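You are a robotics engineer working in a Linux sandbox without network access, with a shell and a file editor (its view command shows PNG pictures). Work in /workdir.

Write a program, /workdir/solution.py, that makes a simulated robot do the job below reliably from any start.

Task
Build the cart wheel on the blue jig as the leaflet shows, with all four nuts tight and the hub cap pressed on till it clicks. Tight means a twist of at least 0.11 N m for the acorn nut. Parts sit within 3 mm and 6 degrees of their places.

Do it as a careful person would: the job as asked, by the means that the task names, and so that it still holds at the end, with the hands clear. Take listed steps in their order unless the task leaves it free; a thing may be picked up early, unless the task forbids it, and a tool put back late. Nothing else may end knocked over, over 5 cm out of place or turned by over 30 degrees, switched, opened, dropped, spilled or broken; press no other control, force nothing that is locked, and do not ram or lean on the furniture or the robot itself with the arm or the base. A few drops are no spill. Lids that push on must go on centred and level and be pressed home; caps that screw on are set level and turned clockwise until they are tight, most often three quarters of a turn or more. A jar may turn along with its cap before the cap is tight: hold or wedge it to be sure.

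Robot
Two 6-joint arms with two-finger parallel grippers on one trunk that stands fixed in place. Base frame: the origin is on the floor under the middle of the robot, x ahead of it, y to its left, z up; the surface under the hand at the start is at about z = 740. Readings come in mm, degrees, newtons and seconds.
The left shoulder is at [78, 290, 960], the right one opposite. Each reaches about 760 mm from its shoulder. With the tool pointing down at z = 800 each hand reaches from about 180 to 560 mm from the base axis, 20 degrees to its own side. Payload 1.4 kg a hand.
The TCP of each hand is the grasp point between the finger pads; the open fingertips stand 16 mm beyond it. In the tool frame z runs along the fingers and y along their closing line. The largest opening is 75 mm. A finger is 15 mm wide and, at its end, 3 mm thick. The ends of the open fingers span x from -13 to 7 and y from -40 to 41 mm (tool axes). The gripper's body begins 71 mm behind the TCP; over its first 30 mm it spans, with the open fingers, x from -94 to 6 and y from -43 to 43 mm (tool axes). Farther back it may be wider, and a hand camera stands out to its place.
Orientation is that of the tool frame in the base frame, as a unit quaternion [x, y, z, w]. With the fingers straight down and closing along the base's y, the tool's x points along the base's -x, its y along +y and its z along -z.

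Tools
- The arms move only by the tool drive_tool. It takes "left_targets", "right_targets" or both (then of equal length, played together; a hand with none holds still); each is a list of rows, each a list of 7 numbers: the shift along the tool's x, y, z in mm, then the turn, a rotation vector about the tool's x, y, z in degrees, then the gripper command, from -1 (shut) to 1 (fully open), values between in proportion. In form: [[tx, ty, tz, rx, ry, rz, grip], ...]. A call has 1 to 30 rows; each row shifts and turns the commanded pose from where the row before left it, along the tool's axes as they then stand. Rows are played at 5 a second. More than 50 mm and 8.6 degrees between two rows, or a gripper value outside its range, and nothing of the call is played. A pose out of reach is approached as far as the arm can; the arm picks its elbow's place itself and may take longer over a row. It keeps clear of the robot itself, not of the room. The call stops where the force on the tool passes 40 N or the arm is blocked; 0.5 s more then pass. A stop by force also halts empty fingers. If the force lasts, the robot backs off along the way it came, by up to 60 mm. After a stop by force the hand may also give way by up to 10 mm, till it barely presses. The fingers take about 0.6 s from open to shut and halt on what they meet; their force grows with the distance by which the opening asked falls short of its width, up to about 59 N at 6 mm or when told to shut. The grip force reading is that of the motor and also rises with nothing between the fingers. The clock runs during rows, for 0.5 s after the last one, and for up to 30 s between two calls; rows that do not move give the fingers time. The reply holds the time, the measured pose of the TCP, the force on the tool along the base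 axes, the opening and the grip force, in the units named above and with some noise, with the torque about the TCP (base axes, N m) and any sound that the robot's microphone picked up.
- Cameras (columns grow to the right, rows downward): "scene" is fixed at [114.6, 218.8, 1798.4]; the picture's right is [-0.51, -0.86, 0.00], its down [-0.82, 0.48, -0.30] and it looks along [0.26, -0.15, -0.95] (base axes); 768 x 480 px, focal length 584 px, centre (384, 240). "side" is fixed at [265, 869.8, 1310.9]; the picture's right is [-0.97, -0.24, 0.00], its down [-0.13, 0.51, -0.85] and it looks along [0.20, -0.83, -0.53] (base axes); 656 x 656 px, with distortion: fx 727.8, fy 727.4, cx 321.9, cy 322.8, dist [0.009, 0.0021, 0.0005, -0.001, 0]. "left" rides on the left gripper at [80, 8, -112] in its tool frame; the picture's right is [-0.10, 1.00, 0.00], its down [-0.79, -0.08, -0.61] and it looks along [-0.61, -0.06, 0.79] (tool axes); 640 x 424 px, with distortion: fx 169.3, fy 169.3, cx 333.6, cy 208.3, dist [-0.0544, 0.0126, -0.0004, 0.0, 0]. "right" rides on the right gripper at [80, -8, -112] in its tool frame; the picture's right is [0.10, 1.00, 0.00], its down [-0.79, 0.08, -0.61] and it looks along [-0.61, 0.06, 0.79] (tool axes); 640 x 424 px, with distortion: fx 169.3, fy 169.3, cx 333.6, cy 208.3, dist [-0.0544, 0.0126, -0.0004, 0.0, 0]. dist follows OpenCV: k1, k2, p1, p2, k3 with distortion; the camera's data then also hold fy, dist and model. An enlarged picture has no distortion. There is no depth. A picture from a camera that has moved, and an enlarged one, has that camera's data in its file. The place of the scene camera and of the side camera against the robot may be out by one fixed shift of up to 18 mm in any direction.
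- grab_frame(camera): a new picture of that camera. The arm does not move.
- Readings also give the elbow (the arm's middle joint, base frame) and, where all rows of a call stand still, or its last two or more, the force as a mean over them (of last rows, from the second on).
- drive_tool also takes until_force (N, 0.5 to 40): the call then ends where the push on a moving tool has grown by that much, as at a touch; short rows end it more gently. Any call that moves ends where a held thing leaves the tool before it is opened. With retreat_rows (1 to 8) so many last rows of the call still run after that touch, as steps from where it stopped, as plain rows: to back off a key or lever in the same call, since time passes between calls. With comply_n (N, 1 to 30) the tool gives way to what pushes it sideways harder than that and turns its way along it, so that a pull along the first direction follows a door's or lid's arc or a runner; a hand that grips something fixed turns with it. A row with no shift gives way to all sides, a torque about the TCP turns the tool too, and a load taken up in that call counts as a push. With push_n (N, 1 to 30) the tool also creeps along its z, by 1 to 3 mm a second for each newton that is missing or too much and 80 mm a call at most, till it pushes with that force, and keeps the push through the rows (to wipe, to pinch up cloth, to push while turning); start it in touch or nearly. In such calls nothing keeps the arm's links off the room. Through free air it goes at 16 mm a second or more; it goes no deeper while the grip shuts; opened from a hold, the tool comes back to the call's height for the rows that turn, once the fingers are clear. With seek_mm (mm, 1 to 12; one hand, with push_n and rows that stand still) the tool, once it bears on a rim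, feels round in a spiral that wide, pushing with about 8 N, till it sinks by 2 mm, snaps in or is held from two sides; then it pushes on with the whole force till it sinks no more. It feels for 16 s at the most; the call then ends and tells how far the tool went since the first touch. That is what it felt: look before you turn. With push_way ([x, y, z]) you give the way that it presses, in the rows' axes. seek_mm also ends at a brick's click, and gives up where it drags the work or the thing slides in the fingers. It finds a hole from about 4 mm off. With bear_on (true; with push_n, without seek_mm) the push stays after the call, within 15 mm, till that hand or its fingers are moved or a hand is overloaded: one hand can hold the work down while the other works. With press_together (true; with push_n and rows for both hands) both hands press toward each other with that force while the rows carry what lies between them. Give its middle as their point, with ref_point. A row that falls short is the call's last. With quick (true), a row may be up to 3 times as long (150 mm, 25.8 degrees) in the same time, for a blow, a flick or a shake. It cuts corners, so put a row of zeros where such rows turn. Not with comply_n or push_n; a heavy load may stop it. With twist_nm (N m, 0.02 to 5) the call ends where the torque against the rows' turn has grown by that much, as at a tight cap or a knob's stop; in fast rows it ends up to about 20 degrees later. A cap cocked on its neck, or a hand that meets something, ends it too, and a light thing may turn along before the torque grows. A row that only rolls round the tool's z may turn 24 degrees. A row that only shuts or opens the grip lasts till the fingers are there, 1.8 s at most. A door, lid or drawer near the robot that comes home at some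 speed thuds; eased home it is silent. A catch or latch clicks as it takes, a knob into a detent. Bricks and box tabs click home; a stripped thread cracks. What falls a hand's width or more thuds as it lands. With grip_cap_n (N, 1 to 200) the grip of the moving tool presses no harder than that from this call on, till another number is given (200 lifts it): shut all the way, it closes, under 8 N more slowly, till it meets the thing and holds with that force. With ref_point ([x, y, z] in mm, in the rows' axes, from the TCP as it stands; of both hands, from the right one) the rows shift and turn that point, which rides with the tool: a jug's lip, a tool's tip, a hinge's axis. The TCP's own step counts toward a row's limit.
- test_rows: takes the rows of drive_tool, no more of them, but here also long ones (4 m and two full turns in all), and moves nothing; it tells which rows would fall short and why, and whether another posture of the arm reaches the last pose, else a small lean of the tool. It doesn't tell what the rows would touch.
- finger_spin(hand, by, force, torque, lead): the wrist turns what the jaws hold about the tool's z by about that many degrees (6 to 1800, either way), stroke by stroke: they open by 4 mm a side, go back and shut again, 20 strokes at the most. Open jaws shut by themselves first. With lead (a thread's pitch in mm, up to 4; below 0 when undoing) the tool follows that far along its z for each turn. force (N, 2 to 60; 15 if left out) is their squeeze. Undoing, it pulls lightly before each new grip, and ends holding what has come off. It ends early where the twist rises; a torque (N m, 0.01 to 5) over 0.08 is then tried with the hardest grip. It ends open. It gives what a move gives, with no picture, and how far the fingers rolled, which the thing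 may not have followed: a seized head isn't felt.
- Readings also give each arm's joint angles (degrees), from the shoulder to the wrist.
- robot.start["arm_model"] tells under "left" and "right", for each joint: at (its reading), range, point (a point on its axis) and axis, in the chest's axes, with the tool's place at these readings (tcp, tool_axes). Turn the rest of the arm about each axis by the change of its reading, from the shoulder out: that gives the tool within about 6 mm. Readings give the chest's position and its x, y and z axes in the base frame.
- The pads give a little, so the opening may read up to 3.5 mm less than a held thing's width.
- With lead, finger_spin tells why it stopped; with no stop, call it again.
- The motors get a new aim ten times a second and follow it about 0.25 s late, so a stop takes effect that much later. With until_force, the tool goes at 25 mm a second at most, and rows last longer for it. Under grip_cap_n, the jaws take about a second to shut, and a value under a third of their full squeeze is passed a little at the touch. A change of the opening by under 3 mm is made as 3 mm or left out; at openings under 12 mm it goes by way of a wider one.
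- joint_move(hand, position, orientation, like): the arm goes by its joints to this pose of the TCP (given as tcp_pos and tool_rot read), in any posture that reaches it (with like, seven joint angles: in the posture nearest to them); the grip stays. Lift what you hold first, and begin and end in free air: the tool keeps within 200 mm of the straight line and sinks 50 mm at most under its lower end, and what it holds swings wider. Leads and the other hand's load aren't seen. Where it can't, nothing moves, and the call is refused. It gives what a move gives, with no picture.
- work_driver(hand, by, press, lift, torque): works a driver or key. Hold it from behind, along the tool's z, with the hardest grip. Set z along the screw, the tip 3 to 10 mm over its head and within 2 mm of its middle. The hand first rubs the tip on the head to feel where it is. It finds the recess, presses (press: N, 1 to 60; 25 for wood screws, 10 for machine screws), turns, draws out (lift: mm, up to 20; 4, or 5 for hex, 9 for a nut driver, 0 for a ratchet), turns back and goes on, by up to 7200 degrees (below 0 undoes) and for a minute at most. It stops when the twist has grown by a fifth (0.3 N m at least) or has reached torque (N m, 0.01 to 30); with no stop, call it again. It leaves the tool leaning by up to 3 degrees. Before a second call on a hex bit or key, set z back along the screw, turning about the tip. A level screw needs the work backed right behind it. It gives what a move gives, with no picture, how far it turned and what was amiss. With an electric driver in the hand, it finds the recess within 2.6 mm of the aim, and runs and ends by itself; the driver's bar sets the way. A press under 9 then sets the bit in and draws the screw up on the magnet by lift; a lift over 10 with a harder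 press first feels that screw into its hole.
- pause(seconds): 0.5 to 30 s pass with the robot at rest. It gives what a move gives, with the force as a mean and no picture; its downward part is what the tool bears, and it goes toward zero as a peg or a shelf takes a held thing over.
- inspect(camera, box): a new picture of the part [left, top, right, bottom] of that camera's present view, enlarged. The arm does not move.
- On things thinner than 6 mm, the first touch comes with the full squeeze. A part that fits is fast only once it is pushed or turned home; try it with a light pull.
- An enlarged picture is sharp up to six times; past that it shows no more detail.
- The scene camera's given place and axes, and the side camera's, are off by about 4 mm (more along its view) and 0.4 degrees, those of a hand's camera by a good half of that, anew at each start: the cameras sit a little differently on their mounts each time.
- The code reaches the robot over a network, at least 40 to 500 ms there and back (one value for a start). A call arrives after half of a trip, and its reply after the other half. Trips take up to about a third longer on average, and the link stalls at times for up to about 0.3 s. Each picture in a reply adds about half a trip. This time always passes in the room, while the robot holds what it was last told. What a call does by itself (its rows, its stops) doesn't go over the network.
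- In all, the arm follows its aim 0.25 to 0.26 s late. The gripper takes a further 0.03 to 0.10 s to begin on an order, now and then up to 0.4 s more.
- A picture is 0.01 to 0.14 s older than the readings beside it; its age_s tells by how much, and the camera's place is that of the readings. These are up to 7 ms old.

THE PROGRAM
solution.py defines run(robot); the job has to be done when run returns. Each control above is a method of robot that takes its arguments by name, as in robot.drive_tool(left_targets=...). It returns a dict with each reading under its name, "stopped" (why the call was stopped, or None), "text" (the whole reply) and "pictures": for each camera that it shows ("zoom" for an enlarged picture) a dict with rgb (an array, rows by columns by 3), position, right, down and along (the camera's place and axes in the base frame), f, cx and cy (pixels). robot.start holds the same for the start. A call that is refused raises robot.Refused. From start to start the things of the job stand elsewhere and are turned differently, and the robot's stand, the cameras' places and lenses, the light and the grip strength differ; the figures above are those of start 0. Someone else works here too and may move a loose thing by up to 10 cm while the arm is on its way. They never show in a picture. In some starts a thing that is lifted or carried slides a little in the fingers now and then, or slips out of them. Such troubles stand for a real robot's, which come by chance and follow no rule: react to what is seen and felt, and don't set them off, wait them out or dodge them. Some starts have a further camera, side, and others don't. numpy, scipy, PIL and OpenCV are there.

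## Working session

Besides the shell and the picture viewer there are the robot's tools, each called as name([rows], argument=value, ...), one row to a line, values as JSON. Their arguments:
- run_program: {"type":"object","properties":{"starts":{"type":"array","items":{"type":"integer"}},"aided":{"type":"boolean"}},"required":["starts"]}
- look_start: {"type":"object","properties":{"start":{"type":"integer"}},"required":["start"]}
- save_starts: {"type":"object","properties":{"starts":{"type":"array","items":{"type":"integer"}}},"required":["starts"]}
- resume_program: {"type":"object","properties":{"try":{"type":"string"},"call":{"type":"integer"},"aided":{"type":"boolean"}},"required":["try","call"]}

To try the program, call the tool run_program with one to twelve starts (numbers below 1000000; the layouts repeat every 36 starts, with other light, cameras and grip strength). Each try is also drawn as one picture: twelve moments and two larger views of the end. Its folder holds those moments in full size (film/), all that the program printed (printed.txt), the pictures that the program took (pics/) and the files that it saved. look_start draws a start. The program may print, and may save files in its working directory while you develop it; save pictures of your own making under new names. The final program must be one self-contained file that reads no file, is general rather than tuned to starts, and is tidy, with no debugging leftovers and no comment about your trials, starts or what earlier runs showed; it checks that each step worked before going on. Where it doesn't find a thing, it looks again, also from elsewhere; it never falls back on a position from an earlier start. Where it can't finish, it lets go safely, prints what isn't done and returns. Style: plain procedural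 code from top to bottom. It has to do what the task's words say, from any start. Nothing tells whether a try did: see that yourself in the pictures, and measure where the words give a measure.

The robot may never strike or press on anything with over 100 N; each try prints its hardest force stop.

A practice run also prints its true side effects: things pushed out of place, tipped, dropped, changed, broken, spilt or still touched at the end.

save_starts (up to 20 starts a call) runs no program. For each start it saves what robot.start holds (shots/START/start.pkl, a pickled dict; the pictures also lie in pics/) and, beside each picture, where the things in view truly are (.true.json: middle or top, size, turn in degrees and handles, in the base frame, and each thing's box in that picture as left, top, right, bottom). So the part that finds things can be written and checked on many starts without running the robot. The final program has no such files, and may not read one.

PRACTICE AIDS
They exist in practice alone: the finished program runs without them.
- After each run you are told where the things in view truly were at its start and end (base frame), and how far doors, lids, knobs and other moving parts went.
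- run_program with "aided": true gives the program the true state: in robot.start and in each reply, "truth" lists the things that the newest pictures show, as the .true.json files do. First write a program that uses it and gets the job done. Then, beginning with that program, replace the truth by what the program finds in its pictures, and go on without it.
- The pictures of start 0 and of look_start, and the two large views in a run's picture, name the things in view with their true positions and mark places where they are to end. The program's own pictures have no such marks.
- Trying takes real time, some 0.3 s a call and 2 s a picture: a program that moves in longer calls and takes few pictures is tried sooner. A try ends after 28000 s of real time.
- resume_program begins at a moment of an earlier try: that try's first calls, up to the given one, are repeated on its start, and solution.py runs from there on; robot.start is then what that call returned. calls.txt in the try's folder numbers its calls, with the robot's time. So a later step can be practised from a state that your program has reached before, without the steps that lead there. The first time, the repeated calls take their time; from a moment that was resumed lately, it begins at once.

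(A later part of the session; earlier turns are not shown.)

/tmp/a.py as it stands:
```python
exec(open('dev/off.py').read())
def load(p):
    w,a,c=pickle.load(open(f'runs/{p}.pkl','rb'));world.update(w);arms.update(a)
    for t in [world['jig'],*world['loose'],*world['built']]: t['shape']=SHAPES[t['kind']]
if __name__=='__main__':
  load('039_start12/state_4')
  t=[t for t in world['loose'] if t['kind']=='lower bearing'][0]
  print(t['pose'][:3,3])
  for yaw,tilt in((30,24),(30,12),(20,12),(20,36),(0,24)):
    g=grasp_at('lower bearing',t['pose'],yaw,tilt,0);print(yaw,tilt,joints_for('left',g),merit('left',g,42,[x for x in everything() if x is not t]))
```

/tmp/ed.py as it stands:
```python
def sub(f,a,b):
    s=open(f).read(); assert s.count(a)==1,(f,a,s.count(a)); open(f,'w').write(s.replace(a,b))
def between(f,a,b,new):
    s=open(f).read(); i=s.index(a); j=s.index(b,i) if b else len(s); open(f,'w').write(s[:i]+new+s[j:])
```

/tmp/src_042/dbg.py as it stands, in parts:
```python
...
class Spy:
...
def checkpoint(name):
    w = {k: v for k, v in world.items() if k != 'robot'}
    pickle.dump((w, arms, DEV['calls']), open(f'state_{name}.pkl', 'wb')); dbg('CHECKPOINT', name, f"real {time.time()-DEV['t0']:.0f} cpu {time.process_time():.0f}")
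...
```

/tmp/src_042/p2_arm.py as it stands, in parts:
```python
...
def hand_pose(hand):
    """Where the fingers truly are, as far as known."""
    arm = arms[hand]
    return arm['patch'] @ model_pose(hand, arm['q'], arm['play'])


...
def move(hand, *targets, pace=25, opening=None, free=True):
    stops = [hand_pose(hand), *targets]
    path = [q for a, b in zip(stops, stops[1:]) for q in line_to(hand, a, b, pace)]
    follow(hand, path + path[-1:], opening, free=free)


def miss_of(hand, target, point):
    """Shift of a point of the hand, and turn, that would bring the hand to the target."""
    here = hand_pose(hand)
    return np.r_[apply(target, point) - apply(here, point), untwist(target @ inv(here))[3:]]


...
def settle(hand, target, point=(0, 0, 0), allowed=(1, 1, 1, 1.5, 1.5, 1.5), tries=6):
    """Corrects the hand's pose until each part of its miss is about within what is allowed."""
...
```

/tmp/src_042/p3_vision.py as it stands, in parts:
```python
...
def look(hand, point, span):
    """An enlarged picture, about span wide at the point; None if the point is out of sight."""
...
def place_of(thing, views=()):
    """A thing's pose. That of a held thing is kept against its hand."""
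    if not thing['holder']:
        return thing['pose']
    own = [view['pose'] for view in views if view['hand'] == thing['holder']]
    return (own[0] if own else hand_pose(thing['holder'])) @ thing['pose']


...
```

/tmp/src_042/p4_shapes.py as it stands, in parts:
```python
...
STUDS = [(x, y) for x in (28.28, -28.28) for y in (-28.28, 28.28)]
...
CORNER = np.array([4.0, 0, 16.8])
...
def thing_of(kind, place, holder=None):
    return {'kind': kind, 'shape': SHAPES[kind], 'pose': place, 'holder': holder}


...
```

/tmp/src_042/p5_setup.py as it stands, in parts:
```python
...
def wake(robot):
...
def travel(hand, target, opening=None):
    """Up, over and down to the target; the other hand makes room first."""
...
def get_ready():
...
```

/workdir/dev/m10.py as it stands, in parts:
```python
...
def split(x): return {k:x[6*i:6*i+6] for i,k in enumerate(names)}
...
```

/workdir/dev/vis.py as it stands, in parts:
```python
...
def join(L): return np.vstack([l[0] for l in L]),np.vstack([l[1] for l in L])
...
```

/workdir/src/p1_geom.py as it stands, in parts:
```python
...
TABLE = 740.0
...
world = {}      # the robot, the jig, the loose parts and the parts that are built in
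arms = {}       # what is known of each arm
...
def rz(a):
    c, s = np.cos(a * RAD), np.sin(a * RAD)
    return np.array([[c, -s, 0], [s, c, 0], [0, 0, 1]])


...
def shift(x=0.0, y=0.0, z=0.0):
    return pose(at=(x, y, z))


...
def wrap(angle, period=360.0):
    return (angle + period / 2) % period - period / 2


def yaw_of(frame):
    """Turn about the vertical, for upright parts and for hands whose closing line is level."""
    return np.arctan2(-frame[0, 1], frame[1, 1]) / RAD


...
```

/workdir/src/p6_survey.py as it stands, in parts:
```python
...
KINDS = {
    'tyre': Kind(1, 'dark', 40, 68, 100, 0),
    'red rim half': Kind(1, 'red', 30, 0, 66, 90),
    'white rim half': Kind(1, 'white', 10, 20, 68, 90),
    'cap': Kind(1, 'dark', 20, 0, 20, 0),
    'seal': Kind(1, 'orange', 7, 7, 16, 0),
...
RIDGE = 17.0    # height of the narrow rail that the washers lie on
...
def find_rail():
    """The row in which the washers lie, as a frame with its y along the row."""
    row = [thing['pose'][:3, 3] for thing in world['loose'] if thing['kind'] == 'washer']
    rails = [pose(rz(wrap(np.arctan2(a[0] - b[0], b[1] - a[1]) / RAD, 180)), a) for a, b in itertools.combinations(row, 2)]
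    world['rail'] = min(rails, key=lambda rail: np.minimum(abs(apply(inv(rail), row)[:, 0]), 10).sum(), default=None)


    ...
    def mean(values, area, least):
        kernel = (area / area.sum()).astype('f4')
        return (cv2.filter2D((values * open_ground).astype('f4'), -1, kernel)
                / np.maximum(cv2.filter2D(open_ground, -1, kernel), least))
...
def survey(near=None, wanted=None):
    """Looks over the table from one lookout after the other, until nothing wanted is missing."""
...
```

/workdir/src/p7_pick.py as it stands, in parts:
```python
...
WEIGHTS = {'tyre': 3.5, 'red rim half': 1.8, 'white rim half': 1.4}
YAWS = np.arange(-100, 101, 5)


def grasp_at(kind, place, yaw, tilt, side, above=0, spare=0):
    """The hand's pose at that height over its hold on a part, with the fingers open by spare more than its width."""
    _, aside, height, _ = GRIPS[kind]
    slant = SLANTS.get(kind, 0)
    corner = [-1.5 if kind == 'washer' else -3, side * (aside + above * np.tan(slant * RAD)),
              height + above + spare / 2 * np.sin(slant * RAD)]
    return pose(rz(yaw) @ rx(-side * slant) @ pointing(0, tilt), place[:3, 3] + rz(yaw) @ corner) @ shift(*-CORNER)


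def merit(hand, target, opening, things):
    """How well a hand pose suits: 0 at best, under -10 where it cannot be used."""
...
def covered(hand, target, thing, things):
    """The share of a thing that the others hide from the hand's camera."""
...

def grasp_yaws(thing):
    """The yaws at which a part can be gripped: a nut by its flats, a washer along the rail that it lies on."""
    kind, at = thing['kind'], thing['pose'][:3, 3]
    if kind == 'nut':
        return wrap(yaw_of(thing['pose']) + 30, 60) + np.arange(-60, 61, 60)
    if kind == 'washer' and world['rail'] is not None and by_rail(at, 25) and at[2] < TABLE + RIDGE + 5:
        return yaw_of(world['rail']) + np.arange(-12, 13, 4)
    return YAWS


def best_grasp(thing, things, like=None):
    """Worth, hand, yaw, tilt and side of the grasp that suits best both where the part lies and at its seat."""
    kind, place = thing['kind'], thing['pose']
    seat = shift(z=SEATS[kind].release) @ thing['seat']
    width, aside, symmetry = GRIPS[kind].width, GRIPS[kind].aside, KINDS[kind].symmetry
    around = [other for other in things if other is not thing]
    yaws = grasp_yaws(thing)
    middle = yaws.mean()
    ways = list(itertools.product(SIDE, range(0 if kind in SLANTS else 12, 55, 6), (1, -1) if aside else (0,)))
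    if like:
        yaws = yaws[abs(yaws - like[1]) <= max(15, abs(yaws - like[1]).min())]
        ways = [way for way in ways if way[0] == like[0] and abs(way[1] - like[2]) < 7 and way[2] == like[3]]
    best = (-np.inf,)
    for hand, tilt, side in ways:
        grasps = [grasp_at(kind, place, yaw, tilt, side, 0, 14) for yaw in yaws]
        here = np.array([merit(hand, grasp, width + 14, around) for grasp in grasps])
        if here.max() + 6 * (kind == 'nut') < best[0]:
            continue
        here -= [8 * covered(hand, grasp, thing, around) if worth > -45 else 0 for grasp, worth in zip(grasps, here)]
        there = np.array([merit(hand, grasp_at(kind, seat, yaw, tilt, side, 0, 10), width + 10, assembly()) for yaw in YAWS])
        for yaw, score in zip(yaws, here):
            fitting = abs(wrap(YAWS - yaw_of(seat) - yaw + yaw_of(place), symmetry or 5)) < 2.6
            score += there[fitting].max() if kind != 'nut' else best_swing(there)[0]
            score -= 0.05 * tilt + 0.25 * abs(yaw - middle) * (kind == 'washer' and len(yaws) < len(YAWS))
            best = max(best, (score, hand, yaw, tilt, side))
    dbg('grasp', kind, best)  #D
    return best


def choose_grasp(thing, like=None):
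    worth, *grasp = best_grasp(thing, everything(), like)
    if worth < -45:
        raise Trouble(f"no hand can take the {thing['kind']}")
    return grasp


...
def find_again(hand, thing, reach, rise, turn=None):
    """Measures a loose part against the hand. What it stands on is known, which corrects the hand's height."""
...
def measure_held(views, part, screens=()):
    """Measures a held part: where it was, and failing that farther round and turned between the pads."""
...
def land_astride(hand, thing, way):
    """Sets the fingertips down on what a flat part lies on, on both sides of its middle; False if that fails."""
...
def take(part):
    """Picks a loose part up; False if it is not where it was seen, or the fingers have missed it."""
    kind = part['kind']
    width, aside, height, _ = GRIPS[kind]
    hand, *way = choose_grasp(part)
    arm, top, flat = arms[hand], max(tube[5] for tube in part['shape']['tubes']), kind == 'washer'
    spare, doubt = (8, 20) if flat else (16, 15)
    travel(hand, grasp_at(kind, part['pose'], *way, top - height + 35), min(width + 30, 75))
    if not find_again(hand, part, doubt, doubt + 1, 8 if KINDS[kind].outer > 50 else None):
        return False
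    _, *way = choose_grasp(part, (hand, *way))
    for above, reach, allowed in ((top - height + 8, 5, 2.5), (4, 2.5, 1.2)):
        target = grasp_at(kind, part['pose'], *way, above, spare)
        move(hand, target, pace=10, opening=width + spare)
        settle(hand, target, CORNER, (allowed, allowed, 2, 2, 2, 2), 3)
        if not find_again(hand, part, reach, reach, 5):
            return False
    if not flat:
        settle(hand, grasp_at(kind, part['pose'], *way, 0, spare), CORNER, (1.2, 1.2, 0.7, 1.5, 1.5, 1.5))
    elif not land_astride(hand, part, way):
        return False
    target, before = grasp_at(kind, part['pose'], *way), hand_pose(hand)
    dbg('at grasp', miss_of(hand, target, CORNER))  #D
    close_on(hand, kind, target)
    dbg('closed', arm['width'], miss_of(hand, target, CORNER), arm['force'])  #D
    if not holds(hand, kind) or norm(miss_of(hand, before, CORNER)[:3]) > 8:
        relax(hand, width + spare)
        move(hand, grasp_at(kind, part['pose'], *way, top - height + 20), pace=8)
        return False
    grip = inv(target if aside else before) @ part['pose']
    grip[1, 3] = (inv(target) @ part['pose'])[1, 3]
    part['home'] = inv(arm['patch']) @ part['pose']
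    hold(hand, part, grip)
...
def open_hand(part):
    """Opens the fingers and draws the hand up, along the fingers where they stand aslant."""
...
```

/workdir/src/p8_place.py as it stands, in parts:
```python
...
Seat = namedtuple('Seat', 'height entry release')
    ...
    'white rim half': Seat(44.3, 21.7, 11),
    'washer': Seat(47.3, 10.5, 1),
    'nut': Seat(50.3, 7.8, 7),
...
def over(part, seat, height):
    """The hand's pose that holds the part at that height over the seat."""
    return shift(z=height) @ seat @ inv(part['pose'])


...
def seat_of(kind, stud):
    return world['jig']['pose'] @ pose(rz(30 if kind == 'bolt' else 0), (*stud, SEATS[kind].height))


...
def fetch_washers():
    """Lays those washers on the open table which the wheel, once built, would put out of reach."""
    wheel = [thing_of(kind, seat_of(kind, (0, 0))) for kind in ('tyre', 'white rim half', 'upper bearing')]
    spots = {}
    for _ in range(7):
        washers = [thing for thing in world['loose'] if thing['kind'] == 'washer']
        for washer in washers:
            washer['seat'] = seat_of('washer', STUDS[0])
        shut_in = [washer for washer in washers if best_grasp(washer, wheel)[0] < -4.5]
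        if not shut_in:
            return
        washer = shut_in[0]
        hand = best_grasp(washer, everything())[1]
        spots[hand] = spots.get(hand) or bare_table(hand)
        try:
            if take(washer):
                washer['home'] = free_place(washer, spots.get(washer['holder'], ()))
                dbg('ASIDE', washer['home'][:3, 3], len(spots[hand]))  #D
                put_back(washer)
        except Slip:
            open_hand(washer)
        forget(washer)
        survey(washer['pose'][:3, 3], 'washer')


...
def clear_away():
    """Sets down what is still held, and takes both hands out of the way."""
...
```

```bash
cd /workdir; cat > /tmp/f.py <<'EOF'
exec(open('/tmp/a.py').read().split("if __name__")[0])
def dbg(*a): pass
seen=set()
for p in sorted(glob.glob('runs/044*/state_s.pkl'))+sorted(glob.glob('runs/042*/state_0.pkl'))+sorted(glob.glob('runs/0[34]*/state_0.pkl'))[::-1]:
    s=p.split('start')[1].split('/')[0]
    if s in seen: continue
    seen.add(s)
    try: load(p[5:-4]); find_rail()
    except Exception as e: continue
    print('start',s,'rail yaw',round(yaw_of(world['rail'])),world['jig']['pose'][:2,3].round())
    wheel = [thing_of(kind, seat_of(kind, (0, 0))) for kind in ('tyre', 'white rim half', 'upper bearing')]
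    ws=sorted([t for t in world['loose'] if t['kind']=='washer'],key=lambda t:t['pose'][1,3])
    for t in (ws[0],ws[-1]):
        around=wheel+[x for x in ws if x is not t]; out=[]
        for phi in (-75,-70,-65,-60,-55,-50,-45,-40,45,50,60):
            b=max((merit('left',g:=grasp_at('washer',t['pose'],yaw_of(world['rail'])+phi,tilt,0,0,14),33,around)-.05*tilt-8*covered('left',g,t,around),tilt) for tilt in range(12,61,6))
            out.append(f'{b[0]:5.1f}/{b[1]}')
        print('  ',t['pose'][:2,3].round(),' '.join(out))
EOF
python /tmp/f.py
```

```text
start 0 rail yaw -4 [502.  32.]
   [607. 169.]  -5.3/54  -4.3/42  -3.8/36  -3.3/36  -3.2/36  -2.6/30  -2.5/30  -2.4/30  -7.2/30  -8.5/30 -19.2/54
   [613. 293.] -99.6/12  -9.9/48  -5.6/54  -4.1/42  -3.4/36  -3.3/36  -2.8/30  -2.7/30  -2.4/30  -2.5/30  -3.2/36
start 10 rail yaw 16 [515.  32.]
   [672. 142.]  -4.5/54  -4.1/54  -3.5/48  -3.4/48  -3.2/48  -2.7/42  -2.5/42  -2.4/42 -99.6/12 -99.6/12 -99.6/12
   [638. 262.]  -4.2/48  -3.6/42  -3.0/36  -2.9/36  -2.8/36  -2.6/30  -2.1/30  -2.0/30 -31.1/42 -99.6/12 -99.6/12
start 11 rail yaw -5 [509.  17.]
   [613.  81.] -18.2/54 -17.6/54 -18.3/54 -19.5/54 -23.5/54 -27.4/36 -30.5/60 -31.8/60 -48.4/60 -64.3/60 -103.6/12
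   [624. 207.] -21.4/54  -6.9/54  -4.7/48  -3.8/42  -3.7/42  -3.1/36  -3.0/36  -2.8/30  -4.2/36  -8.2/30 -23.4/36
start 13 rail yaw 9 [508.  22.]
   [637.  71.]  -7.8/54 -11.6/42  -9.6/42  -8.3/42 -10.2/42 -12.1/42 -13.4/36 -12.8/36 -99.6/12 -99.6/12 -99.6/12
   [619. 195.]  -3.7/42  -3.4/36  -3.0/36  -2.9/36  -2.4/30  -2.3/30  -2.1/30  -2.0/30 -23.0/36 -39.0/42 -99.6/12
start 14 rail yaw -14 [518.  44.]
   [612. 230.] -99.6/12 -99.6/12  -8.6/54  -5.0/54  -3.9/42  -3.3/36  -3.2/36  -2.6/30  -2.5/30  -2.6/30  -3.7/30
   [634. 352.] -99.6/12 -99.6/12 -99.6/12 -99.6/12 -99.6/12 -15.4/54  -6.1/54  -4.3/48  -2.2/30  -2.7/30  -3.0/36
start 16 rail yaw -8 [502.  33.]
   [670.  63.] -99.6/12 -99.6/12 -99.6/12 -35.0/60  -8.9/54  -6.0/54  -4.4/54  -4.0/54 -99.6/12 -99.6/12 -99.6/12
   [688. 185.] -99.6/12 -99.6/12 -99.6/12 -99.6/12 -35.3/60  -8.7/54  -5.5/54  -4.1/54 -55.2/60 -56.2/60 -99.6/12
start 17 rail yaw -4 [511.  50.]
   [569. 179.]  -2.8/24  -2.4/24  -2.5/24  -2.7/30  -2.6/30  -2.5/30  -2.0/24  -1.7/18  -2.3/18  -2.5/24  -4.0/24
   [579. 304.]  -4.9/24  -3.5/30  -2.8/24  -2.5/24  -2.4/18  -2.0/18  -1.8/18  -1.7/18  -1.7/18  -1.8/18  -1.9/18
start 18 rail yaw 13 [504.   7.]
   [626. 147.]  -3.5/42  -3.4/42  -2.8/36  -2.7/36  -2.6/36  -2.4/36  -2.3/36  -2.1/36 -99.6/12 -99.6/12 -99.6/12
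   [602. 270.]  -3.2/30  -2.8/30  -2.7/30  -2.4/24  -2.0/24  -1.9/24  -1.8/24  -1.7/24  -3.4/36  -4.2/36 -10.9/36
start 19 rail yaw 25 [496.  71.]
   [663. 173.]  -3.7/48  -3.4/42  -3.0/42  -2.8/42  -2.7/42  -2.5/42  -2.4/42  -2.2/42 -99.6/12 -99.6/12 -99.6/12
   [609. 285.]  -2.7/30  -2.6/30  -2.5/30  -2.0/24  -1.8/24  -1.7/24  -1.6/24  -1.5/24 -11.2/36 -99.6/12 -99.6/12
start 2 rail yaw 18 [519.  31.]
   [648.  72.] -12.1/48 -13.6/48 -16.3/42 -15.9/42 -15.7/42 -15.1/36 -15.5/36 -18.2/36 -99.6/12 -99.6/12 -99.6/12
   [609. 191.]  -2.8/30  -2.5/30  -2.4/30  -2.3/30  -2.2/30  -2.0/30  -1.9/24  -1.6/24 -99.6/12 -99.6/12 -99.6/12
start 4 rail yaw 19 [505.  40.]
   [617. 138.]  -2.9/36  -2.8/36  -2.6/36  -2.4/30  -2.0/30  -1.9/30  -1.7/30  -1.6/30 -99.6/12 -99.6/12 -99.6/12
   [578. 255.]  -1.9/18  -1.7/18  -1.6/18  -1.5/18  -1.5/18  -1.4/18  -1.3/18  -1.2/18  -2.6/24  -3.2/30  -5.7/18
start 9 rail yaw 18 [514.  36.]
   [629.  90.] -14.3/42 -17.8/36 -17.9/36 -18.2/36 -18.4/36 -18.4/36 -19.1/36 -20.3/30 -99.6/12 -99.6/12 -99.6/12
   [589. 208.]  -2.2/24  -2.1/24  -2.0/24  -1.9/24  -1.8/24  -1.7/24  -1.6/24  -1.5/24  -6.4/30  -9.0/30 -99.6/12
start 12 rail yaw 5 [513.  30.]
   [578. 209.]  -2.5/24  -2.4/24  -2.3/24  -2.2/24  -2.1/18  -1.8/18  -1.5/18  -1.4/18  -2.4/24  -3.0/24  -5.2/24
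   [581. 330.]  -5.5/30  -5.8/36  -5.2/18  -4.7/18  -4.3/18  -3.9/18  -3.8/18  -3.8/18  -3.8/18  -4.1/18  -4.5/24
start 15 rail yaw -9 [517.  19.]
   [627. 144.] -99.6/12  -8.6/54  -4.9/54  -4.2/48  -3.7/42  -3.5/42  -3.1/36  -2.8/36 -17.8/42 -14.6/54 -30.6/54
   [645. 270.] -99.6/12 -99.6/12 -99.6/12 -43.8/54  -9.7/48  -6.8/48  -6.3/42  -5.7/42  -5.0/36  -5.6/42  -6.3/48
start 5 rail yaw 10 [503.  31.]
   [646. 120.]  -7.2/48  -6.0/48  -5.9/48  -5.3/42  -5.2/42  -5.0/42  -5.0/42  -6.3/36 -99.6/12 -99.6/12 -99.6/12
   [623. 248.]  -4.0/42  -3.7/36  -3.2/36  -3.0/36  -2.5/30  -2.4/30  -2.2/30  -2.1/30  -6.3/36 -10.4/36 -99.6/12
start 7 rail yaw 7 [494.  26.]
   [626. 213.]  -4.5/48  -3.8/42  -3.7/42  -3.1/36  -3.0/36  -2.9/36  -2.3/30  -2.2/30 -15.1/36 -26.4/42 -99.6/12
   [613. 340.]  -9.5/48  -5.3/54  -4.0/42  -3.4/36  -3.3/36  -2.7/30  -2.6/30  -2.5/30  -2.6/30  -3.2/36  -3.9/42
start 6 rail yaw 1 [514.  22.]
   [636. 100.]  -6.3/54  -4.5/54  -3.9/48  -3.7/48  -3.2/42  -6.1/54  -5.1/36  -4.3/36 -99.6/12 -99.6/12 -99.6/12
   [634. 225.]  -9.5/54  -5.2/54  -4.2/48  -3.6/42  -3.5/42  -2.9/36  -2.8/36  -2.7/36 -10.8/36 -15.4/36 -99.5/60
start 3 rail yaw -5 [499.  77.]
   [633. 140.] -18.4/54  -6.8/54  -4.7/54  -4.1/48  -3.5/42  -4.6/42  -4.8/36  -4.2/36 -23.7/54 -64.7/60 -99.6/12
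   [649. 263.] -99.6/12 -99.6/12 -45.0/60  -7.4/54  -4.7/54  -4.1/48  -3.6/42  -3.4/42  -6.7/36  -9.8/36 -26.5/42
start 1 rail yaw 6 [505.  17.]
   [632. 133.]  -4.5/54  -3.9/48  -3.4/42  -3.2/42  -2.9/36  -2.5/36  -2.4/36  -2.3/36 -99.6/12 -99.6/12 -99.6/12
   [619. 258.]  -4.9/54  -3.8/42  -3.3/36  -3.1/36  -2.7/30  -2.4/30  -2.3/30  -2.2/30  -3.4/36  -5.0/36 -16.4/42
```

```bash
cd /workdir; cat /tmp/ed.py; cp -r src /tmp/src_044; python - <<'EOF'
exec(open('/tmp/ed.py').read())
import inspect
EOF
```

```text
def sub(f,a,b):
    s=open(f).read(); assert s.count(a)==1,(f,a,s.count(a)); open(f,'w').write(s.replace(a,b))
def between(f,a,b,new):
    s=open(f).read(); i=s.index(a); j=s.index(b,i) if b else len(s); open(f,'w').write(s[:i]+new+s[j:])
```

```bash
cd /workdir; python - <<'EOF'
exec(open('/tmp/ed.py').read())
f='src/p7_pick.py'
sub(f,"YAWS = np.arange(-100, 101, 5)\n","DIP = 2.1       # how much lower the fingers take a washer that overhangs the rail's ridge\nYAWS = np.arange(-100, 101, 5)\n")
sub(f,"corner = [-1.5 if kind == 'washer' else -3,","corner = [-0.8 if kind == 'washer' else -3,")
between(f,"def grasp_yaws(thing):","def best_grasp(",'''def on_ridge(thing):
    return thing['kind'] == 'washer' and world['rail'] is not None and abs(thing['pose'][2, 3] - TABLE - RIDGE) < 5


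def grasp_yaws(thing):
    """The yaws at which a part can be gripped, and what each costs: a nut by its flats, a washer across the ridge."""
    if thing['kind'] == 'nut':
        return {wrap(yaw_of(thing['pose']) + 30, 60) + turn: 0 for turn in (-60, 0, 60)}
    if on_ridge(thing):
        return {yaw_of(world['rail']) + side * turn: (70 - turn) ** 2 / 200 for side in (1, -1) for turn in range(40, 71, 5)}
    return dict.fromkeys(YAWS, 0)


''')
sub(f,"""    yaws = grasp_yaws(thing)
    middle = yaws.mean()
""","""    costs = grasp_yaws(thing)
    yaws = np.array(list(costs))
""")
sub(f,"""            score -= 0.05 * tilt + 0.25 * abs(yaw - middle) * (kind == 'washer' and len(yaws) < len(YAWS))
            best = max(best, (score, hand, yaw, tilt, side))
""","""            best = max(best, (score - 0.05 * tilt - costs[yaw], hand, yaw, tilt, side))
""")
between(f,"    arm, top, flat = arms[hand]","    target, before = grasp_at",'''    arm, top = arms[hand], max(tube[5] for tube in part['shape']['tubes'])
    doubt = 20 if kind == 'washer' else 15
    travel(hand, grasp_at(kind, part['pose'], *way, top - height + 35), min(width + 30, 75))
    if not find_again(hand, part, doubt, doubt + 1, 8 if KINDS[kind].outer > 50 else None):
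        return False
    _, *way = choose_grasp(part, (hand, *way))
    flat, dip = kind == 'washer' and not on_ridge(part), DIP * on_ridge(part)
    spare = 8 if flat else 16
    for above, reach, allowed in ((top - height + 8, 5, 2.5), (4 - 2 * dip, 2.5, 1.2)):
        target = grasp_at(kind, part['pose'], *way, above, spare)
        move(hand, target, pace=10, opening=width + spare)
        settle(hand, target, CORNER, (allowed, allowed, 2, 2, 2, 2), 3)
        if not find_again(hand, part, reach, reach, 5):
            return False
    if not flat:
        settle(hand, grasp_at(kind, part['pose'], *way, -dip, spare), CORNER, (1.2, 1.2, 0.7, 1.5, 1.5, 1.5))
    elif not land_astride(hand, part, way):
        return False
''')
sub(f,"dbg('at grasp', miss_of(hand, target, CORNER))","dbg('at grasp', miss_of(hand, target, CORNER)[:3] @ rz(way[0]))")
sub(f,"dbg('closed', arm['width'], miss_of(hand, target, CORNER), arm['force'])","dbg('closed', arm['width'], miss_of(hand, target, CORNER)[:3] @ rz(way[0]), arm['force'])")
f='src/p8_place.py'
sub(f,"'washer': Seat(47.3, 10.5, 1),","'washer': Seat(47.3, 10.5, 3.5),")
sub(f,"shut_in = [washer for washer in washers if best_grasp(washer, wheel)[0] < -4.5]","shut_in = [washer for washer in washers if best_grasp(washer, wheel)[0] < best_grasp(washer, [])[0] - 3]")
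EOF
cat > dev/e19.py <<'EOF'
def run(robot):
    wake(Spy(robot)); get_ready(); survey(); find_rail(); checkpoint('s')
    ws=sorted([t for t in world['loose'] if t['kind']=='washer'],key=lambda t:t['pose'][1,3])
    dbg('RAIL',yaw_of(world['rail']))
    for rnd in range(3):
        for w in ws:
            w['seat']=seat_of('washer',STUDS[0])
            if w.get('lost'): continue
            p0=w['pose']
            try:
                if take(w):
                    h=w['holder']
                    move(h,shift(z=40)@hand_pose(h)); measure_held([look(h,place_of(w)[:3,3],50)],w); dbg('HELD',w['match'],w['pose'][:3,3],arms[h]['width'])
                    home=inv(arms[h]['patch'])@w['home']
                    p0=arms[h]['patch']@w['home']
                    move(h,over(w,p0,6),pace=8); settle(h,over(w,p0,0.8),CORNER,(.7,.7,.7,2,2,2))
                    open_hand(w); w.pop('grip'); w['pose']=p0; world['loose'].append(w)
                else: dbg('FAILED'); w['lost']=1
            except Slip:
                dbg('SLIP'); open_hand(w); w['lost']=1
            except Trouble as e: dbg('TROUBLE',e); w['lost']=1
    clear_away()
EOF
./build.sh dev/e19.py
```

```text
(no output)
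```

run_program(starts=[0,11,14,16,18,4])

```text
start 0: the program ran to its end; ended at 445 s after 347 calls; force stops 0; side effects: none; picture: runs/045_start0/film.png
truly, at the start (base frame, mm): 
truly, at the end (base frame, mm):

start 11: the program ran to its end; ended at 552 s after 376 calls; force stops 0; side effects: none; picture: runs/045_start11/film.png
truly, at the start (base frame, mm): red rim half middle [421.0, -223.0, 766.0], turned -83.0 degrees; white rim half middle [587.0, -217.0, 748.0], turned -88.0 degrees; ribbed cart tire middle [434.0, 262.0, 761.0], turned -98.0 degrees; flanged bearing middle [349.0, 421.0, 746.0], turned -87.0 degrees; flanged bearing middle [506.0, 444.0, 746.0], turned 19.0 degrees; brass spacer middle [617.0, 381.0, 754.0], turned -121.0 degrees; orange dust seal middle [405.0, -354.0, 744.0], turned -106.0 degrees; rim bolt middle [318.0, -24.0, 751.0], turned -95.0 degrees; yellow zinc washer middle [627.0, 215.0, 758.0], turned -94.0 degrees; rim bolt middle [414.0, 20.0, 751.0], turned -57.0 degrees; yellow zinc washer middle [624.0, 173.0, 758.0], turned -94.0 degrees; rim bolt middle [397.0, -106.0, 751.0], turned -51.0 degrees; yellow zinc washer middle [621.0, 131.0, 758.0], turned -94.0 degrees; rim bolt middle [371.0, -20.0, 751.0], turned -81.0 degrees; yellow zinc washer middle [618.0, 89.0, 758.0], turned -94.0 degrees; acorn nut middle [456.0, -345.0, 751.0], turned -21.0 degrees
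truly, at the end (base frame, mm): red rim half middle [421.0, -223.0, 766.0], turned -83.0 degrees; white rim half middle [587.0, -217.0, 748.0], turned -88.0 degrees; ribbed cart tire middle [434.0, 262.0, 761.0], turned -98.0 degrees; flanged bearing middle [349.0, 421.0, 746.0], turned -87.0 degrees; flanged bearing middle [506.0, 444.0, 746.0], turned 19.0 degrees; brass spacer middle [617.0, 381.0, 754.0], turned -121.0 degrees; orange dust seal middle [405.0, -354.0, 744.0], turned -106.0 degrees; rim bolt middle [318.0, -24.0, 751.0], turned -95.0 degrees; yellow zinc washer middle [624.0, 216.0, 758.0], turned -86.0 degrees; rim bolt middle [414.0, 20.0, 751.0], turned -57.0 degrees; yellow zinc washer middle [626.0, 173.0, 758.0], turned -86.0 degrees; rim bolt middle [397.0, -106.0, 751.0], turned -51.0 degrees; yellow zinc washer middle [619.0, 129.0, 754.0], turned -87.0 degrees; rim bolt middle [371.0, -20.0, 751.0], turned -81.0 degrees; yellow zinc washer middle [621.0, 88.0, 754.0], turned -85.0 degrees; acorn nut middle [456.0, -345.0, 751.0], turned -21.0 degrees

start 14: the program ran to its end; ended at 301 s after 219 calls; force stops 0; side effects: none; picture: runs/045_start14/film.png
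truly, at the start (base frame, mm): 
truly, at the end (base frame, mm):

start 16: the program ran to its end; ended at 497 s after 394 calls; force stops 0; side effects: none; picture: runs/045_start16/film.png
truly, at the start (base frame, mm): red rim half middle [408.0, -216.0, 766.0], turned -108.0 degrees; white rim half middle [620.0, -119.0, 748.0], turned -106.0 degrees; ribbed cart tire middle [449.0, 262.0, 761.0], turned -94.0 degrees; flanged bearing middle [332.0, 450.0, 746.0], turned -99.0 degrees; flanged bearing middle [438.0, 472.0, 746.0], turned -13.0 degrees; brass spacer middle [494.0, 415.0, 754.0], turned -50.0 degrees; orange dust seal middle [347.0, -388.0, 744.0], turned -75.0 degrees; rim bolt middle [393.0, 16.0, 751.0], turned -54.0 degrees; yellow zinc washer middle [702.0, 174.0, 758.0], turned -98.0 degrees; rim bolt middle [414.0, -19.0, 751.0], turned -68.0 degrees; yellow zinc washer middle [695.0, 132.0, 758.0], turned -98.0 degrees; rim bolt middle [404.0, 79.0, 751.0], turned -79.0 degrees; yellow zinc washer middle [689.0, 91.0, 758.0], turned -98.0 degrees; rim bolt middle [380.0, -74.0, 751.0], turned -94.0 degrees; yellow zinc washer middle [683.0, 49.0, 758.0], turned -98.0 degrees; acorn nut middle [550.0, -276.0, 751.0], turned -37.0 degrees
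truly, at the end (base frame, mm): red rim half middle [408.0, -216.0, 766.0], turned -108.0 degrees; white rim half middle [620.0, -119.0, 748.0], turned -106.0 degrees; ribbed cart tire middle [449.0, 262.0, 761.0], turned -94.0 degrees; flanged bearing middle [332.0, 450.0, 746.0], turned -99.0 degrees; flanged bearing middle [438.0, 472.0, 746.0], turned -13.0 degrees; brass spacer middle [494.0, 415.0, 754.0], turned -50.0 degrees; orange dust seal middle [347.0, -388.0, 744.0], turned -75.0 degrees; rim bolt middle [393.0, 16.0, 751.0], turned -54.0 degrees; yellow zinc washer middle [689.0, 171.0, 758.0], turned -67.0 degrees; rim bolt middle [414.0, -19.0, 751.0], turned -68.0 degrees; yellow zinc washer middle [690.0, 131.0, 758.0], turned -90.0 degrees; rim bolt middle [404.0, 79.0, 751.0], turned -79.0 degrees; yellow zinc washer middle [693.0, 86.0, 758.0], turned -72.0 degrees; rim bolt middle [380.0, -74.0, 751.0], turned -94.0 degrees; yellow zinc washer middle [692.0, 50.0, 758.0], turned -88.0 degrees; acorn nut middle [550.0, -276.0, 751.0], turned -37.0 degrees

start 18: the program ran to its end; ended at 295 s after 227 calls; force stops 0; side effects: none; picture: runs/045_start18/film.png
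truly, at the start (base frame, mm): red rim half middle [387.0, -181.0, 766.0], turned -85.0 degrees; white rim half middle [560.0, -208.0, 748.0], turned -92.0 degrees; ribbed cart tire middle [439.0, 262.0, 761.0], turned -80.0 degrees; flanged bearing middle [382.0, 445.0, 746.0], turned -64.0 degrees; flanged bearing middle [469.0, 426.0, 746.0], turned 23.0 degrees; brass spacer middle [559.0, 432.0, 754.0], turned -91.0 degrees; orange dust seal middle [382.0, -387.0, 744.0], turned -111.0 degrees; rim bolt middle [395.0, 41.0, 751.0], turned -115.0 degrees; yellow zinc washer middle [604.0, 291.0, 758.0], turned -77.0 degrees; rim bolt middle [325.0, 30.0, 751.0], turned -70.0 degrees; yellow zinc washer middle [614.0, 250.0, 758.0], turned -77.0 degrees; rim bolt middle [328.0, -41.0, 751.0], turned -71.0 degrees; yellow zinc washer middle [623.0, 209.0, 758.0], turned -77.0 degrees; rim bolt middle [357.0, -79.0, 751.0], turned -74.0 degrees; yellow zinc washer middle [633.0, 168.0, 758.0], turned -77.0 degrees; acorn nut middle [525.0, -364.0, 751.0], turned 6.0 degrees
truly, at the end (base frame, mm): red rim half middle [387.0, -181.0, 766.0], turned -85.0 degrees; white rim half middle [560.0, -208.0, 748.0], turned -92.0 degrees; ribbed cart tire middle [438.0, 262.0, 761.0], turned -80.0 degrees; flanged bearing middle [382.0, 445.0, 746.0], turned -64.0 degrees; flanged bearing middle [469.0, 426.0, 746.0], turned 23.0 degrees; brass spacer middle [559.0, 432.0, 754.0], turned -91.0 degrees; orange dust seal middle [382.0, -387.0, 744.0], turned -111.0 degrees; rim bolt middle [395.0, 41.0, 751.0], turned -115.0 degrees; yellow zinc washer middle [599.0, 290.0, 741.0], turned -74.0 degrees; rim bolt middle [325.0, 30.0, 751.0], turned -70.0 degrees;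 yellow zinc washer middle [620.0, 255.0, 741.0], turned -80.0 degrees; rim bolt middle [328.0, -41.0, 751.0], turned -71.0 degrees; yellow zinc washer middle [624.0, 207.0, 754.0], turned -75.0 degrees; rim bolt middle [357.0, -79.0, 751.0], turned -74.0 degrees; yellow zinc washer middle [636.0, 165.0, 758.0], turned -55.0 degrees; acorn nut middle [525.0, -364.0, 751.0], turned 6.0 degrees

start 4: the program ran to its end; ended at 500 s after 366 calls; force stops 0; side effects: none; picture: runs/045_start4/film.png
truly, at the start (base frame, mm): red rim half middle [383.0, -230.0, 766.0], turned -94.0 degrees; white rim half middle [573.0, -222.0, 748.0], turned -99.0 degrees; ribbed cart tire middle [418.0, 259.0, 761.0], turned -92.0 degrees; flanged bearing middle [351.0, 417.0, 746.0], turned -76.0 degrees; flanged bearing middle [567.0, 429.0, 746.0], turned -24.0 degrees; brass spacer middle [489.0, 406.0, 754.0], turned -116.0 degrees; orange dust seal middle [414.0, -413.0, 744.0], turned -79.0 degrees; rim bolt middle [461.0, 122.0, 751.0], turned -112.0 degrees; yellow zinc washer middle [592.0, 236.0, 758.0], turned -73.0 degrees; rim bolt middle [317.0, 71.0, 751.0], turned -93.0 degrees; yellow zinc washer middle [605.0, 195.0, 758.0], turned -73.0 degrees; rim bolt middle [395.0, -74.0, 751.0], turned -93.0 degrees; yellow zinc washer middle [617.0, 155.0, 758.0], turned -73.0 degrees; rim bolt middle [384.0, -127.0, 751.0], turned -63.0 degrees; yellow zinc washer middle [630.0, 115.0, 758.0], turned -73.0 degrees; acorn nut middle [446.0, -344.0, 751.0], turned -15.0 degrees
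truly, at the end (base frame, mm): red rim half middle [383.0, -230.0, 766.0], turned -94.0 degrees; white rim half middle [573.0, -222.0, 748.0], turned -99.0 degrees; ribbed cart tire middle [418.0, 259.0, 761.0], turned -92.0 degrees; flanged bearing middle [351.0, 417.0, 746.0], turned -76.0 degrees; flanged bearing middle [567.0, 429.0, 746.0], turned -24.0 degrees; brass spacer middle [489.0, 406.0, 754.0], turned -116.0 degrees; orange dust seal middle [414.0, -413.0, 744.0], turned -79.0 degrees; rim bolt middle [461.0, 122.0, 751.0], turned -112.0 degrees; yellow zinc washer middle [591.0, 232.0, 758.0], turned -65.0 degrees; rim bolt middle [317.0, 71.0, 751.0], turned -93.0 degrees; yellow zinc washer middle [607.0, 197.0, 758.0], turned -84.0 degrees; rim bolt middle [395.0, -74.0, 751.0], turned -93.0 degrees; yellow zinc washer middle [616.0, 157.0, 758.0], turned -68.0 degrees; rim bolt middle [384.0, -127.0, 751.0], turned -63.0 degrees; yellow zinc washer middle [634.0, 117.0, 758.0], turned -71.0 degrees; acorn nut middle [446.0, -344.0, 751.0], turned -15.0 degrees
```

```bash
cd /workdir; for s in 0 11 14 16 18 4; do echo "== $s"; W=150 ./lg 045_start$s | grep -E "RAIL|grasp washer|at grasp|closed|in hand|HELD|FAILED|SLIP|TROUBLE|failed|landed" | python -c "
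import sys,re
out=''
for l in sys.stdin:
    l=l.strip(); c,b=l.split('] ',1)
    if b.startswith('grasp washer'):
        v=re.findall(r'[-\d.]+',b); g=c+' '+' '.join(x[:5] for x in v[:3])
    elif b.startswith('at grasp'): out=g+' | '+b[9:]
    elif b.startswith('closed'): out+=' | '+b[7:].split('] ')[0]
    elif b.startswith('in hand'): out+=' | '+b[8:42]
    elif b.startswith('HELD'): print(out,'|',b[5:]); out=''
    else: print(out,'|',c,b); out=''
"; done
```

```text
== 0
 | [87|99s RAIL -2.52
[89|104s -3.79 -62.5 36 | [-0.81 -0.31 2.32] | 17.00 [-0.49 -0.33 2.47 | 17.00 0.84 59 [0.13 -0.25 0.95 0.5 | 0.95 [2.4 0.02 15.5] 17.00
 | [129|150s landed [0.01 1.25 2.32]
[118|139s -6.20 -70 42 | [0.01 1.25 2.32] | 17.00 [0.31 1.9 4.43 | 17.00 0.93 48 [-0.12 0.49 2.11 0.3 | 0.96 [0.61 0.05 15.94] 17.00
 | [156|182s landed [0.73 3.5 7.31]
 | [161|188s landed [0.69 3.9 6.66]
 | [164|192s landed [0.38 -0.29 2.24]
[145|172s -5.77 -65 36 | [0.38 -0.29 2.24] | 17.00 [0.91 0.78 5.59 | 17.00 0.92 58 [0.37 -0.65 3.41 0.3 | 0.90 [-0.24 0.05 14.37] 17.00
[181|219s -3.79 57.47 36 | [-0.76 -0.47 2.16] | 16.80 [-1.62 -1.31 2.11 | 16.80 0.83 61 [0.45 0.67 0.14 -0.1 | 0.94 [2.41 -0.08 16.75] 16.80
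 | [202|250s find_again failed 0.23
 | [202|250s FAILED
 | [218|269s landed [0.09 -0.31 -0.]
[204|256s -3.80 -10 30 | [0.09 -0.31 -0.] | 16.60 [-0.63 -0.55 0.18 | 16.60 0.76 64 [1.93 -0.3 0.87 0.19 | 0.74 [0.5 0.1 20.21] 16.60
[230|287s -7.01 37.47 30 | [-0.5 0.42 2.78] | 16.80 [-1.78 -0.21 1.96 | 16.80 0.92 75 [-1.8 -1.51 -1.93 -0 | 0.87 [5.91 -0.2 15.91] 16.80
 | [259|324s landed [-0.67 0.11 -2.29]
 | [261|326s landed [-0.1 -0.69 0.02]
[250|315s -4.85 50 30 | [-0.1 -0.69 0.02] | 17.00 [0.24 -1.28 2.43 | 17.00 0.87 65 [0.71 0.85 2.15 0.45 | 0.87 [2.02 0.02 16.6] 17.00
 | [283|355s landed [0.39 -0.45 0.27]
[273|346s -4.06 0 30 | [0.39 -0.45 0.27] | 16.60 [-0.54 -1.07 0.56 | 16.60 0.90 67 [0.51 0.03 -0.01 -0. | 0.91 [2.76 0.1 18.72] 16.60
 | [303|383s landed [0.54 0.77 2.22]
[294|374s -4.90 -50 30 | [0.54 0.77 2.22] | 17.00 [0.44 0.9 2.1 | 17.00 0.91 67 [-0.04 0.13 -0.04 0. | 0.94 [2.43 0.03 16.45] 17.00
 | [331|418s landed [2.06 0.01 -1.44]
 | [334|422s landed [-2.03 0.02 -0.7]
[319|407s -3.75 5 30 | [-2.03 0.02 -0.7] | 16.80 [-2.63 -1.07 -0.19 | 16.80 0.85 80 [-1.99 -0.22 0.76 -0 | 0.91 [7.4 -0.06 16.] 16.80
== 11
 | [182|247s RAIL -4.66
[184|255s -4.02 -64.6 42 | [-0.18 -0.85 2.01] | 17.50 [-0.26 -0.71 2.03 | 16.90 0.78 56 [0.1 -0.06 0.38 0.07 | 0.86 [2.28 0.05 16.88] 16.90
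[204|286s -4.13 -64.6 42 | [-0.02 -0.04 1.49] | 16.70 [0.18 0.16 1.51 | 16.70 0.90 58 [0.19 -0.28 0.49 0.3 | 0.91 [2.43 0.08 17.05] 16.70
[225|317s -4.24 -64.6 42 | [0.47 -0.17 1.69] | 16.90 [0.54 0.04 1.65 | 16.90 0.93 59 [0.05 -0.08 0.67 0.1 | 0.90 [2.12 0. 16.62] 16.90
 | [258|364s landed [-0.28 1.34 5.02]
[249|352s -5.30 -55 36 | [-0.28 1.34 5.02] | 17.90 [-0.62 1.07 4.79 | 17.90 0.92 62 [0.64 -0.93 -1.02 -0 | 0.94 [0.91 -0.03 15.46] 17.90
 | [274|390s find_again failed 0.39
 | [274|390s FAILED
 | [276|394s find_again failed 0.28
 | [276|394s FAILED
[278|398s -4.23 -64.6 42 | [0.32 -0.05 1.37] | 16.90 [0.27 -0.24 1.31 | 16.90 0.81 57 [-0.03 -0.26 1.74 0. | 0.81 [1.64 -0.12 16.05] 16.90
[304|439s -7.35 -44.6 30 | [0.6 0.25 1.16] | 18.10 [0.31 0.02 1.09 | 18.10 0.93 66 [0.24 -0.27 0.07 0.2 | 0.91 [2.22 -0.04 17.82] 18.10
[328|476s -4.24 -64.6 42 | [0.38 -0.51 1.48] | 16.70 [-0.1 -0.49 1.3 | 16.70 0.93 57 [0.3 -0.62 -0.41 0.0 | 0.91 [2.5 -0.04 18.11] 16.70
[355|515s -4.35 -64.6 42 | [0.8 -0.6 1.78] | 16.90 [0.55 -0.38 2.18 | 16.90 0.85 56 [0.08 -0.09 0.89 -0. | 0.89 [1.24 0.03 17.49] 16.90
== 14
 | [91|116s RAIL -14.27
[93|121s -3.60 50.72 36 | [0.35 -1.13 1.68] | 16.80 [0.46 -1.36 3.17 | 16.80 0.91 60 [0.42 0.48 -0.09 0.0 | 0.87 [2.26 -0.05 17.57] 16.80
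[115|151s -3.50 50.72 36 | [0.76 -0.03 0.67] | 16.80 [0.39 -0.38 0.53 | 16.80 0.91 63 [0.61 0.68 -1.14 0.2 | 0.89 [2.82 -0.01 19.55] 16.80
[142|187s -3.41 50.72 36 | [1.61 1.47 1.18] | 16.80 [2.04 0.8 1.76 | 16.80 0.92 58 [1.84 2.24 0.08 0.12 | 0.90 [-0.4 -0.06 19.68] 16.80
 | [169|223s find_again failed 0.43
 | [169|223s FAILED
 | [171|228s find_again failed 0.40
 | [171|228s FAILED
[173|232s -3.50 50.72 36 | [-0.07 0.33 1.82] | 16.80 [-0.3 0.6 1.78 | 16.80 0.90 60 [0.66 0.7 -0.78 -0.0 | 0.87 [2.66 -0.09 17.85] 16.80
 | [196|263s find_again failed 0.30
 | [196|263s FAILED
[198|267s -3.45 45.72 30 | [0.32 -0.33 1.41] | 16.80 [-0.96 1.3 -0.4 | 16.80 0.82 65 [0.15 0.14 -1.23 0.1 | 0.86 [2.52 -0.04 19.48] 16.80
== 16
 | [106|138s RAIL -7.87
[108|143s -9.66 -52.8 54 | [-0.91 -0.74 2.08] | 18.20 [-1.75 -1.07 1.3 | 18.20 0.93 74 [0.07 -0.08 0.36 1.2 | 0.92 [2.83 0.01 16.76] 18.20
[137|178s -9.25 -52.8 54 | [0.11 0.64 3.91] | 18.20 [-0.05 0.44 3.83 | 18.20 0.77 53 [-0.92 1.21 -0.53 0. | 0.83 [2.5 0.01 14.88] 18.20
 | [182|227s landed [-0.54 1.77 3.82]
[166|212s -9.91 -45 48 | [-0.54 1.77 3.82] | 18.20 [-2.13 0.78 2.84 | 18.20 0.98 54 [0.1 -0.1 -1.37 0.27 | 0.97 [2.81 0. 15.97] 18.20
 | [209|260s landed [-0.24 0.74 -0.95]
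 | [215|267s landed [1.22 0.14 1.88]
[198|249s -5.87 -40 48 | [1.22 0.14 1.88] | 18.20 [0.23 -0.46 2.25 | 18.20 0.96 51 [0.2 -0.2 0.23 0.15  | 0.92 [2.07 0. 17.27] 18.20
[229|288s -12.4 -47.8 54 | [0.49 1.12 4.36] | 18.20 [-0.33 0.45 2.94 | 18.20 0.84 51 [0.78 -0.82 -0.8 -0. | 0.86 [0.52 -0.01 17.55] 18.20
 | [260|325s find_again failed 0.37
 | [260|325s FAILED
[262|330s -10.2 -47.8 54 | [0.2 0.25 1.68] | 18.20 [0.11 -0.01 1.44 | 18.20 0.92 52 [1.01 -1.14 0.57 -0. | 0.92 [0.72 -0.04 19.52] 18.20
[291|368s -10.4 32.12 54 | [0.38 0.04 1.69] | 16.70 [-1.03 -0.2 0.04 | 16.70 0.58 68 [1.24 0.76 -1.61 0.5 | 0.52 [2.91 0.04 19.95] 16.70
[322|407s -11.7 -47.8 54 | [0.22 -0.67 1.74] | 18.20 [0.77 1.17 1.68 | 18.20 0.74 58 [0.71 -0.73 -1.07 2. | 0.76 [2.83 -0.01 19.18] 18.20
 | [350|442s find_again failed 0.35
 | [350|442s FAILED
 | [365|457s landed [0.97 -0.47 -3.17]
 | [373|466s landed [-0.54 2.61 0.44]
 | [377|470s landed [1.05 0.32 1.93]
[352|445s -6.68 -45 48 | [1.05 0.32 1.93] | 16.70 [0.62 0.01 1.95 | 16.70 0.91 48 [0.19 -0.14 -0.11 -0 | 0.90 [2.27 0.06 17.49] 16.70
== 18
 | [80|93s RAIL 11.22
 | [94|118s landed [1.01 2.4 6.7]
[82|104s -6.36 -40 30 | [1.01 2.4 6.7] | 17.10 [-0.06 1.51 5.65 | 16.90 0.90 63 [-0.45 0.38 -1.66 0. | 0.87 [0.76 -0.01 14.26] 16.90
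 | [127|160s landed [2.16 1.22 3.99]
[110|142s -4.27 -35 30 | [2.16 1.22 3.99] | 16.90 [2.18 1.1 5.12 | 16.90 0.81 61 [1.71 -1.22 0.98 0.0 | 0.88 [-2.36 -0.01 16.11] 16.90
 | [142|182s find_again failed 0.31
 | [142|182s FAILED
 | [160|204s landed [-1.8 -1.58 -8.83]
 | [168|212s landed [-3.93 -1.38 -7.87]
 | [176|221s landed [-2.63 -1.56 -8.7]
 | [184|230s landed [-2.7 -1.48 -9.08]
 | [192|239s landed [-4.84 -1.24 -8.16]
 | [192|239s FAILED
 | [207|258s landed [0.64 -0.24 5.94]
[194|244s -4.90 -15 30 | [0.64 -0.24 5.94] | 18.20 [-3.9 -0.7 2.42 | 18.20 0.85 67 [-1.38 0.35 -3.22 0. | 0.81 [3.18 -0.03 15.37] 18.20
 | [223|282s find_again failed 0.28
 | [223|282s FAILED
 | [225|286s find_again failed 0.32
 | [225|286s FAILED
== 4
 | [107|149s RAIL 19.01
[109|154s -2.79 -45.9 36 | [2.76 0.48 6.05] | 16.90 [2.39 -0.87 4.65 | 16.90 0.89 54 [0.23 -0.29 -1.64 -0 | 0.81 [-1.42 -0.02 17.03] 16.90
 | [144|196s landed [-0.44 0.08 0.6]
[132|184s -4.35 -40 30 | [-0.44 0.08 0.6] | 16.90 [-0.51 0.17 1.03 | 16.90 0.95 62 [0.51 -0.42 0.08 0.0 | 0.92 [3.16 -0.01 17.87] 16.90
 | [166|225s landed [2.38 1.2 6.71]
 | [170|230s landed [0.4 -0.19 -0.5]
[160|219s -4.23 -40 24 | [0.4 -0.19 -0.5] | 16.80 [0.46 -0.21 -0.25 | 16.80 0.90 62 [1.21 -0.95 0.16 0.0 | 0.97 [1.99 0.04 19.3] 16.80
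 | [188|254s landed [0.45 1.26 0.84]
[182|248s -4.28 -40 24 | [0.45 1.26 0.84] | 17.40 [0.93 1.59 2.53 | 17.40 0.88 65 [0.4 -0.34 1.85 -0.0 | 0.96 [1.62 -0. 16.21] 17.40
[200|274s -2.79 -45.9 36 | [0.69 0.64 1.91] | 16.90 [1.45 -0.03 2.22 | 16.90 0.96 56 [0.83 -0.84 0.35 -0. | 0.93 [0.97 0.02 17.68] 16.90
 | [231|315s landed [-0.46 -0.22 -0.05]
[221|305s -3.90 0 24 | [-0.46 -0.22 -0.05] | 16.80 [-0.73 -0.78 -0.05 | 16.80 0.97 66 [0.49 -0.01 -0.1 0.0 | 0.95 [3.36 -0.04 18.95] 16.80
 | [252|342s landed [0.48 0.19 0.04]
[242|333s -3.53 -10 24 | [0.48 0.19 0.04] | 16.70 [0.55 -0.17 0.39 | 16.70 0.88 59 [2.85 -0.39 1.2 0.23 | 0.85 [-0.32 0.15 19.07] 16.70
 | [258|351s SLIP
 | [277|373s landed [0.24 0.37 1.06]
[262|358s -3.57 -5 24 | [0.24 0.37 1.06] | 17.10 [-1.7 0.53 0.43 | 17.10 0.93 73 [-2.77 0.02 -0.82 0. | 0.98 [5.99 -0.32 16.85] 17.10
[293|397s -2.80 -45.9 36 | [0.71 0.34 1.36] | 16.90 [0.79 0.3 1.38 | 16.90 0.96 56 [0.15 -0.23 1.46 0.0 | 0.96 [1.27 -0.07 17.1] 17.40
 | [328|442s landed [0.15 0.65 -0.13]
[320|434s -3.89 0 24 | [0.15 0.65 -0.13] | 16.80 [-0.08 -0.04 -0.07 | 16.80 0.97 64 [0.07 -0.03 -0.18 0. | 0.92 [3.55 -0.02 18.63] 16.80
[344|466s -6.07 -20.9 24 | [-0.02 -0.1 1.75] | 18.10 [-1.82 -0.21 0.55 | 18.10 0.92 67 [0.27 -0.15 -0.62 0. | 0.94 [2.84 -0.03 17.44] 18.10
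```

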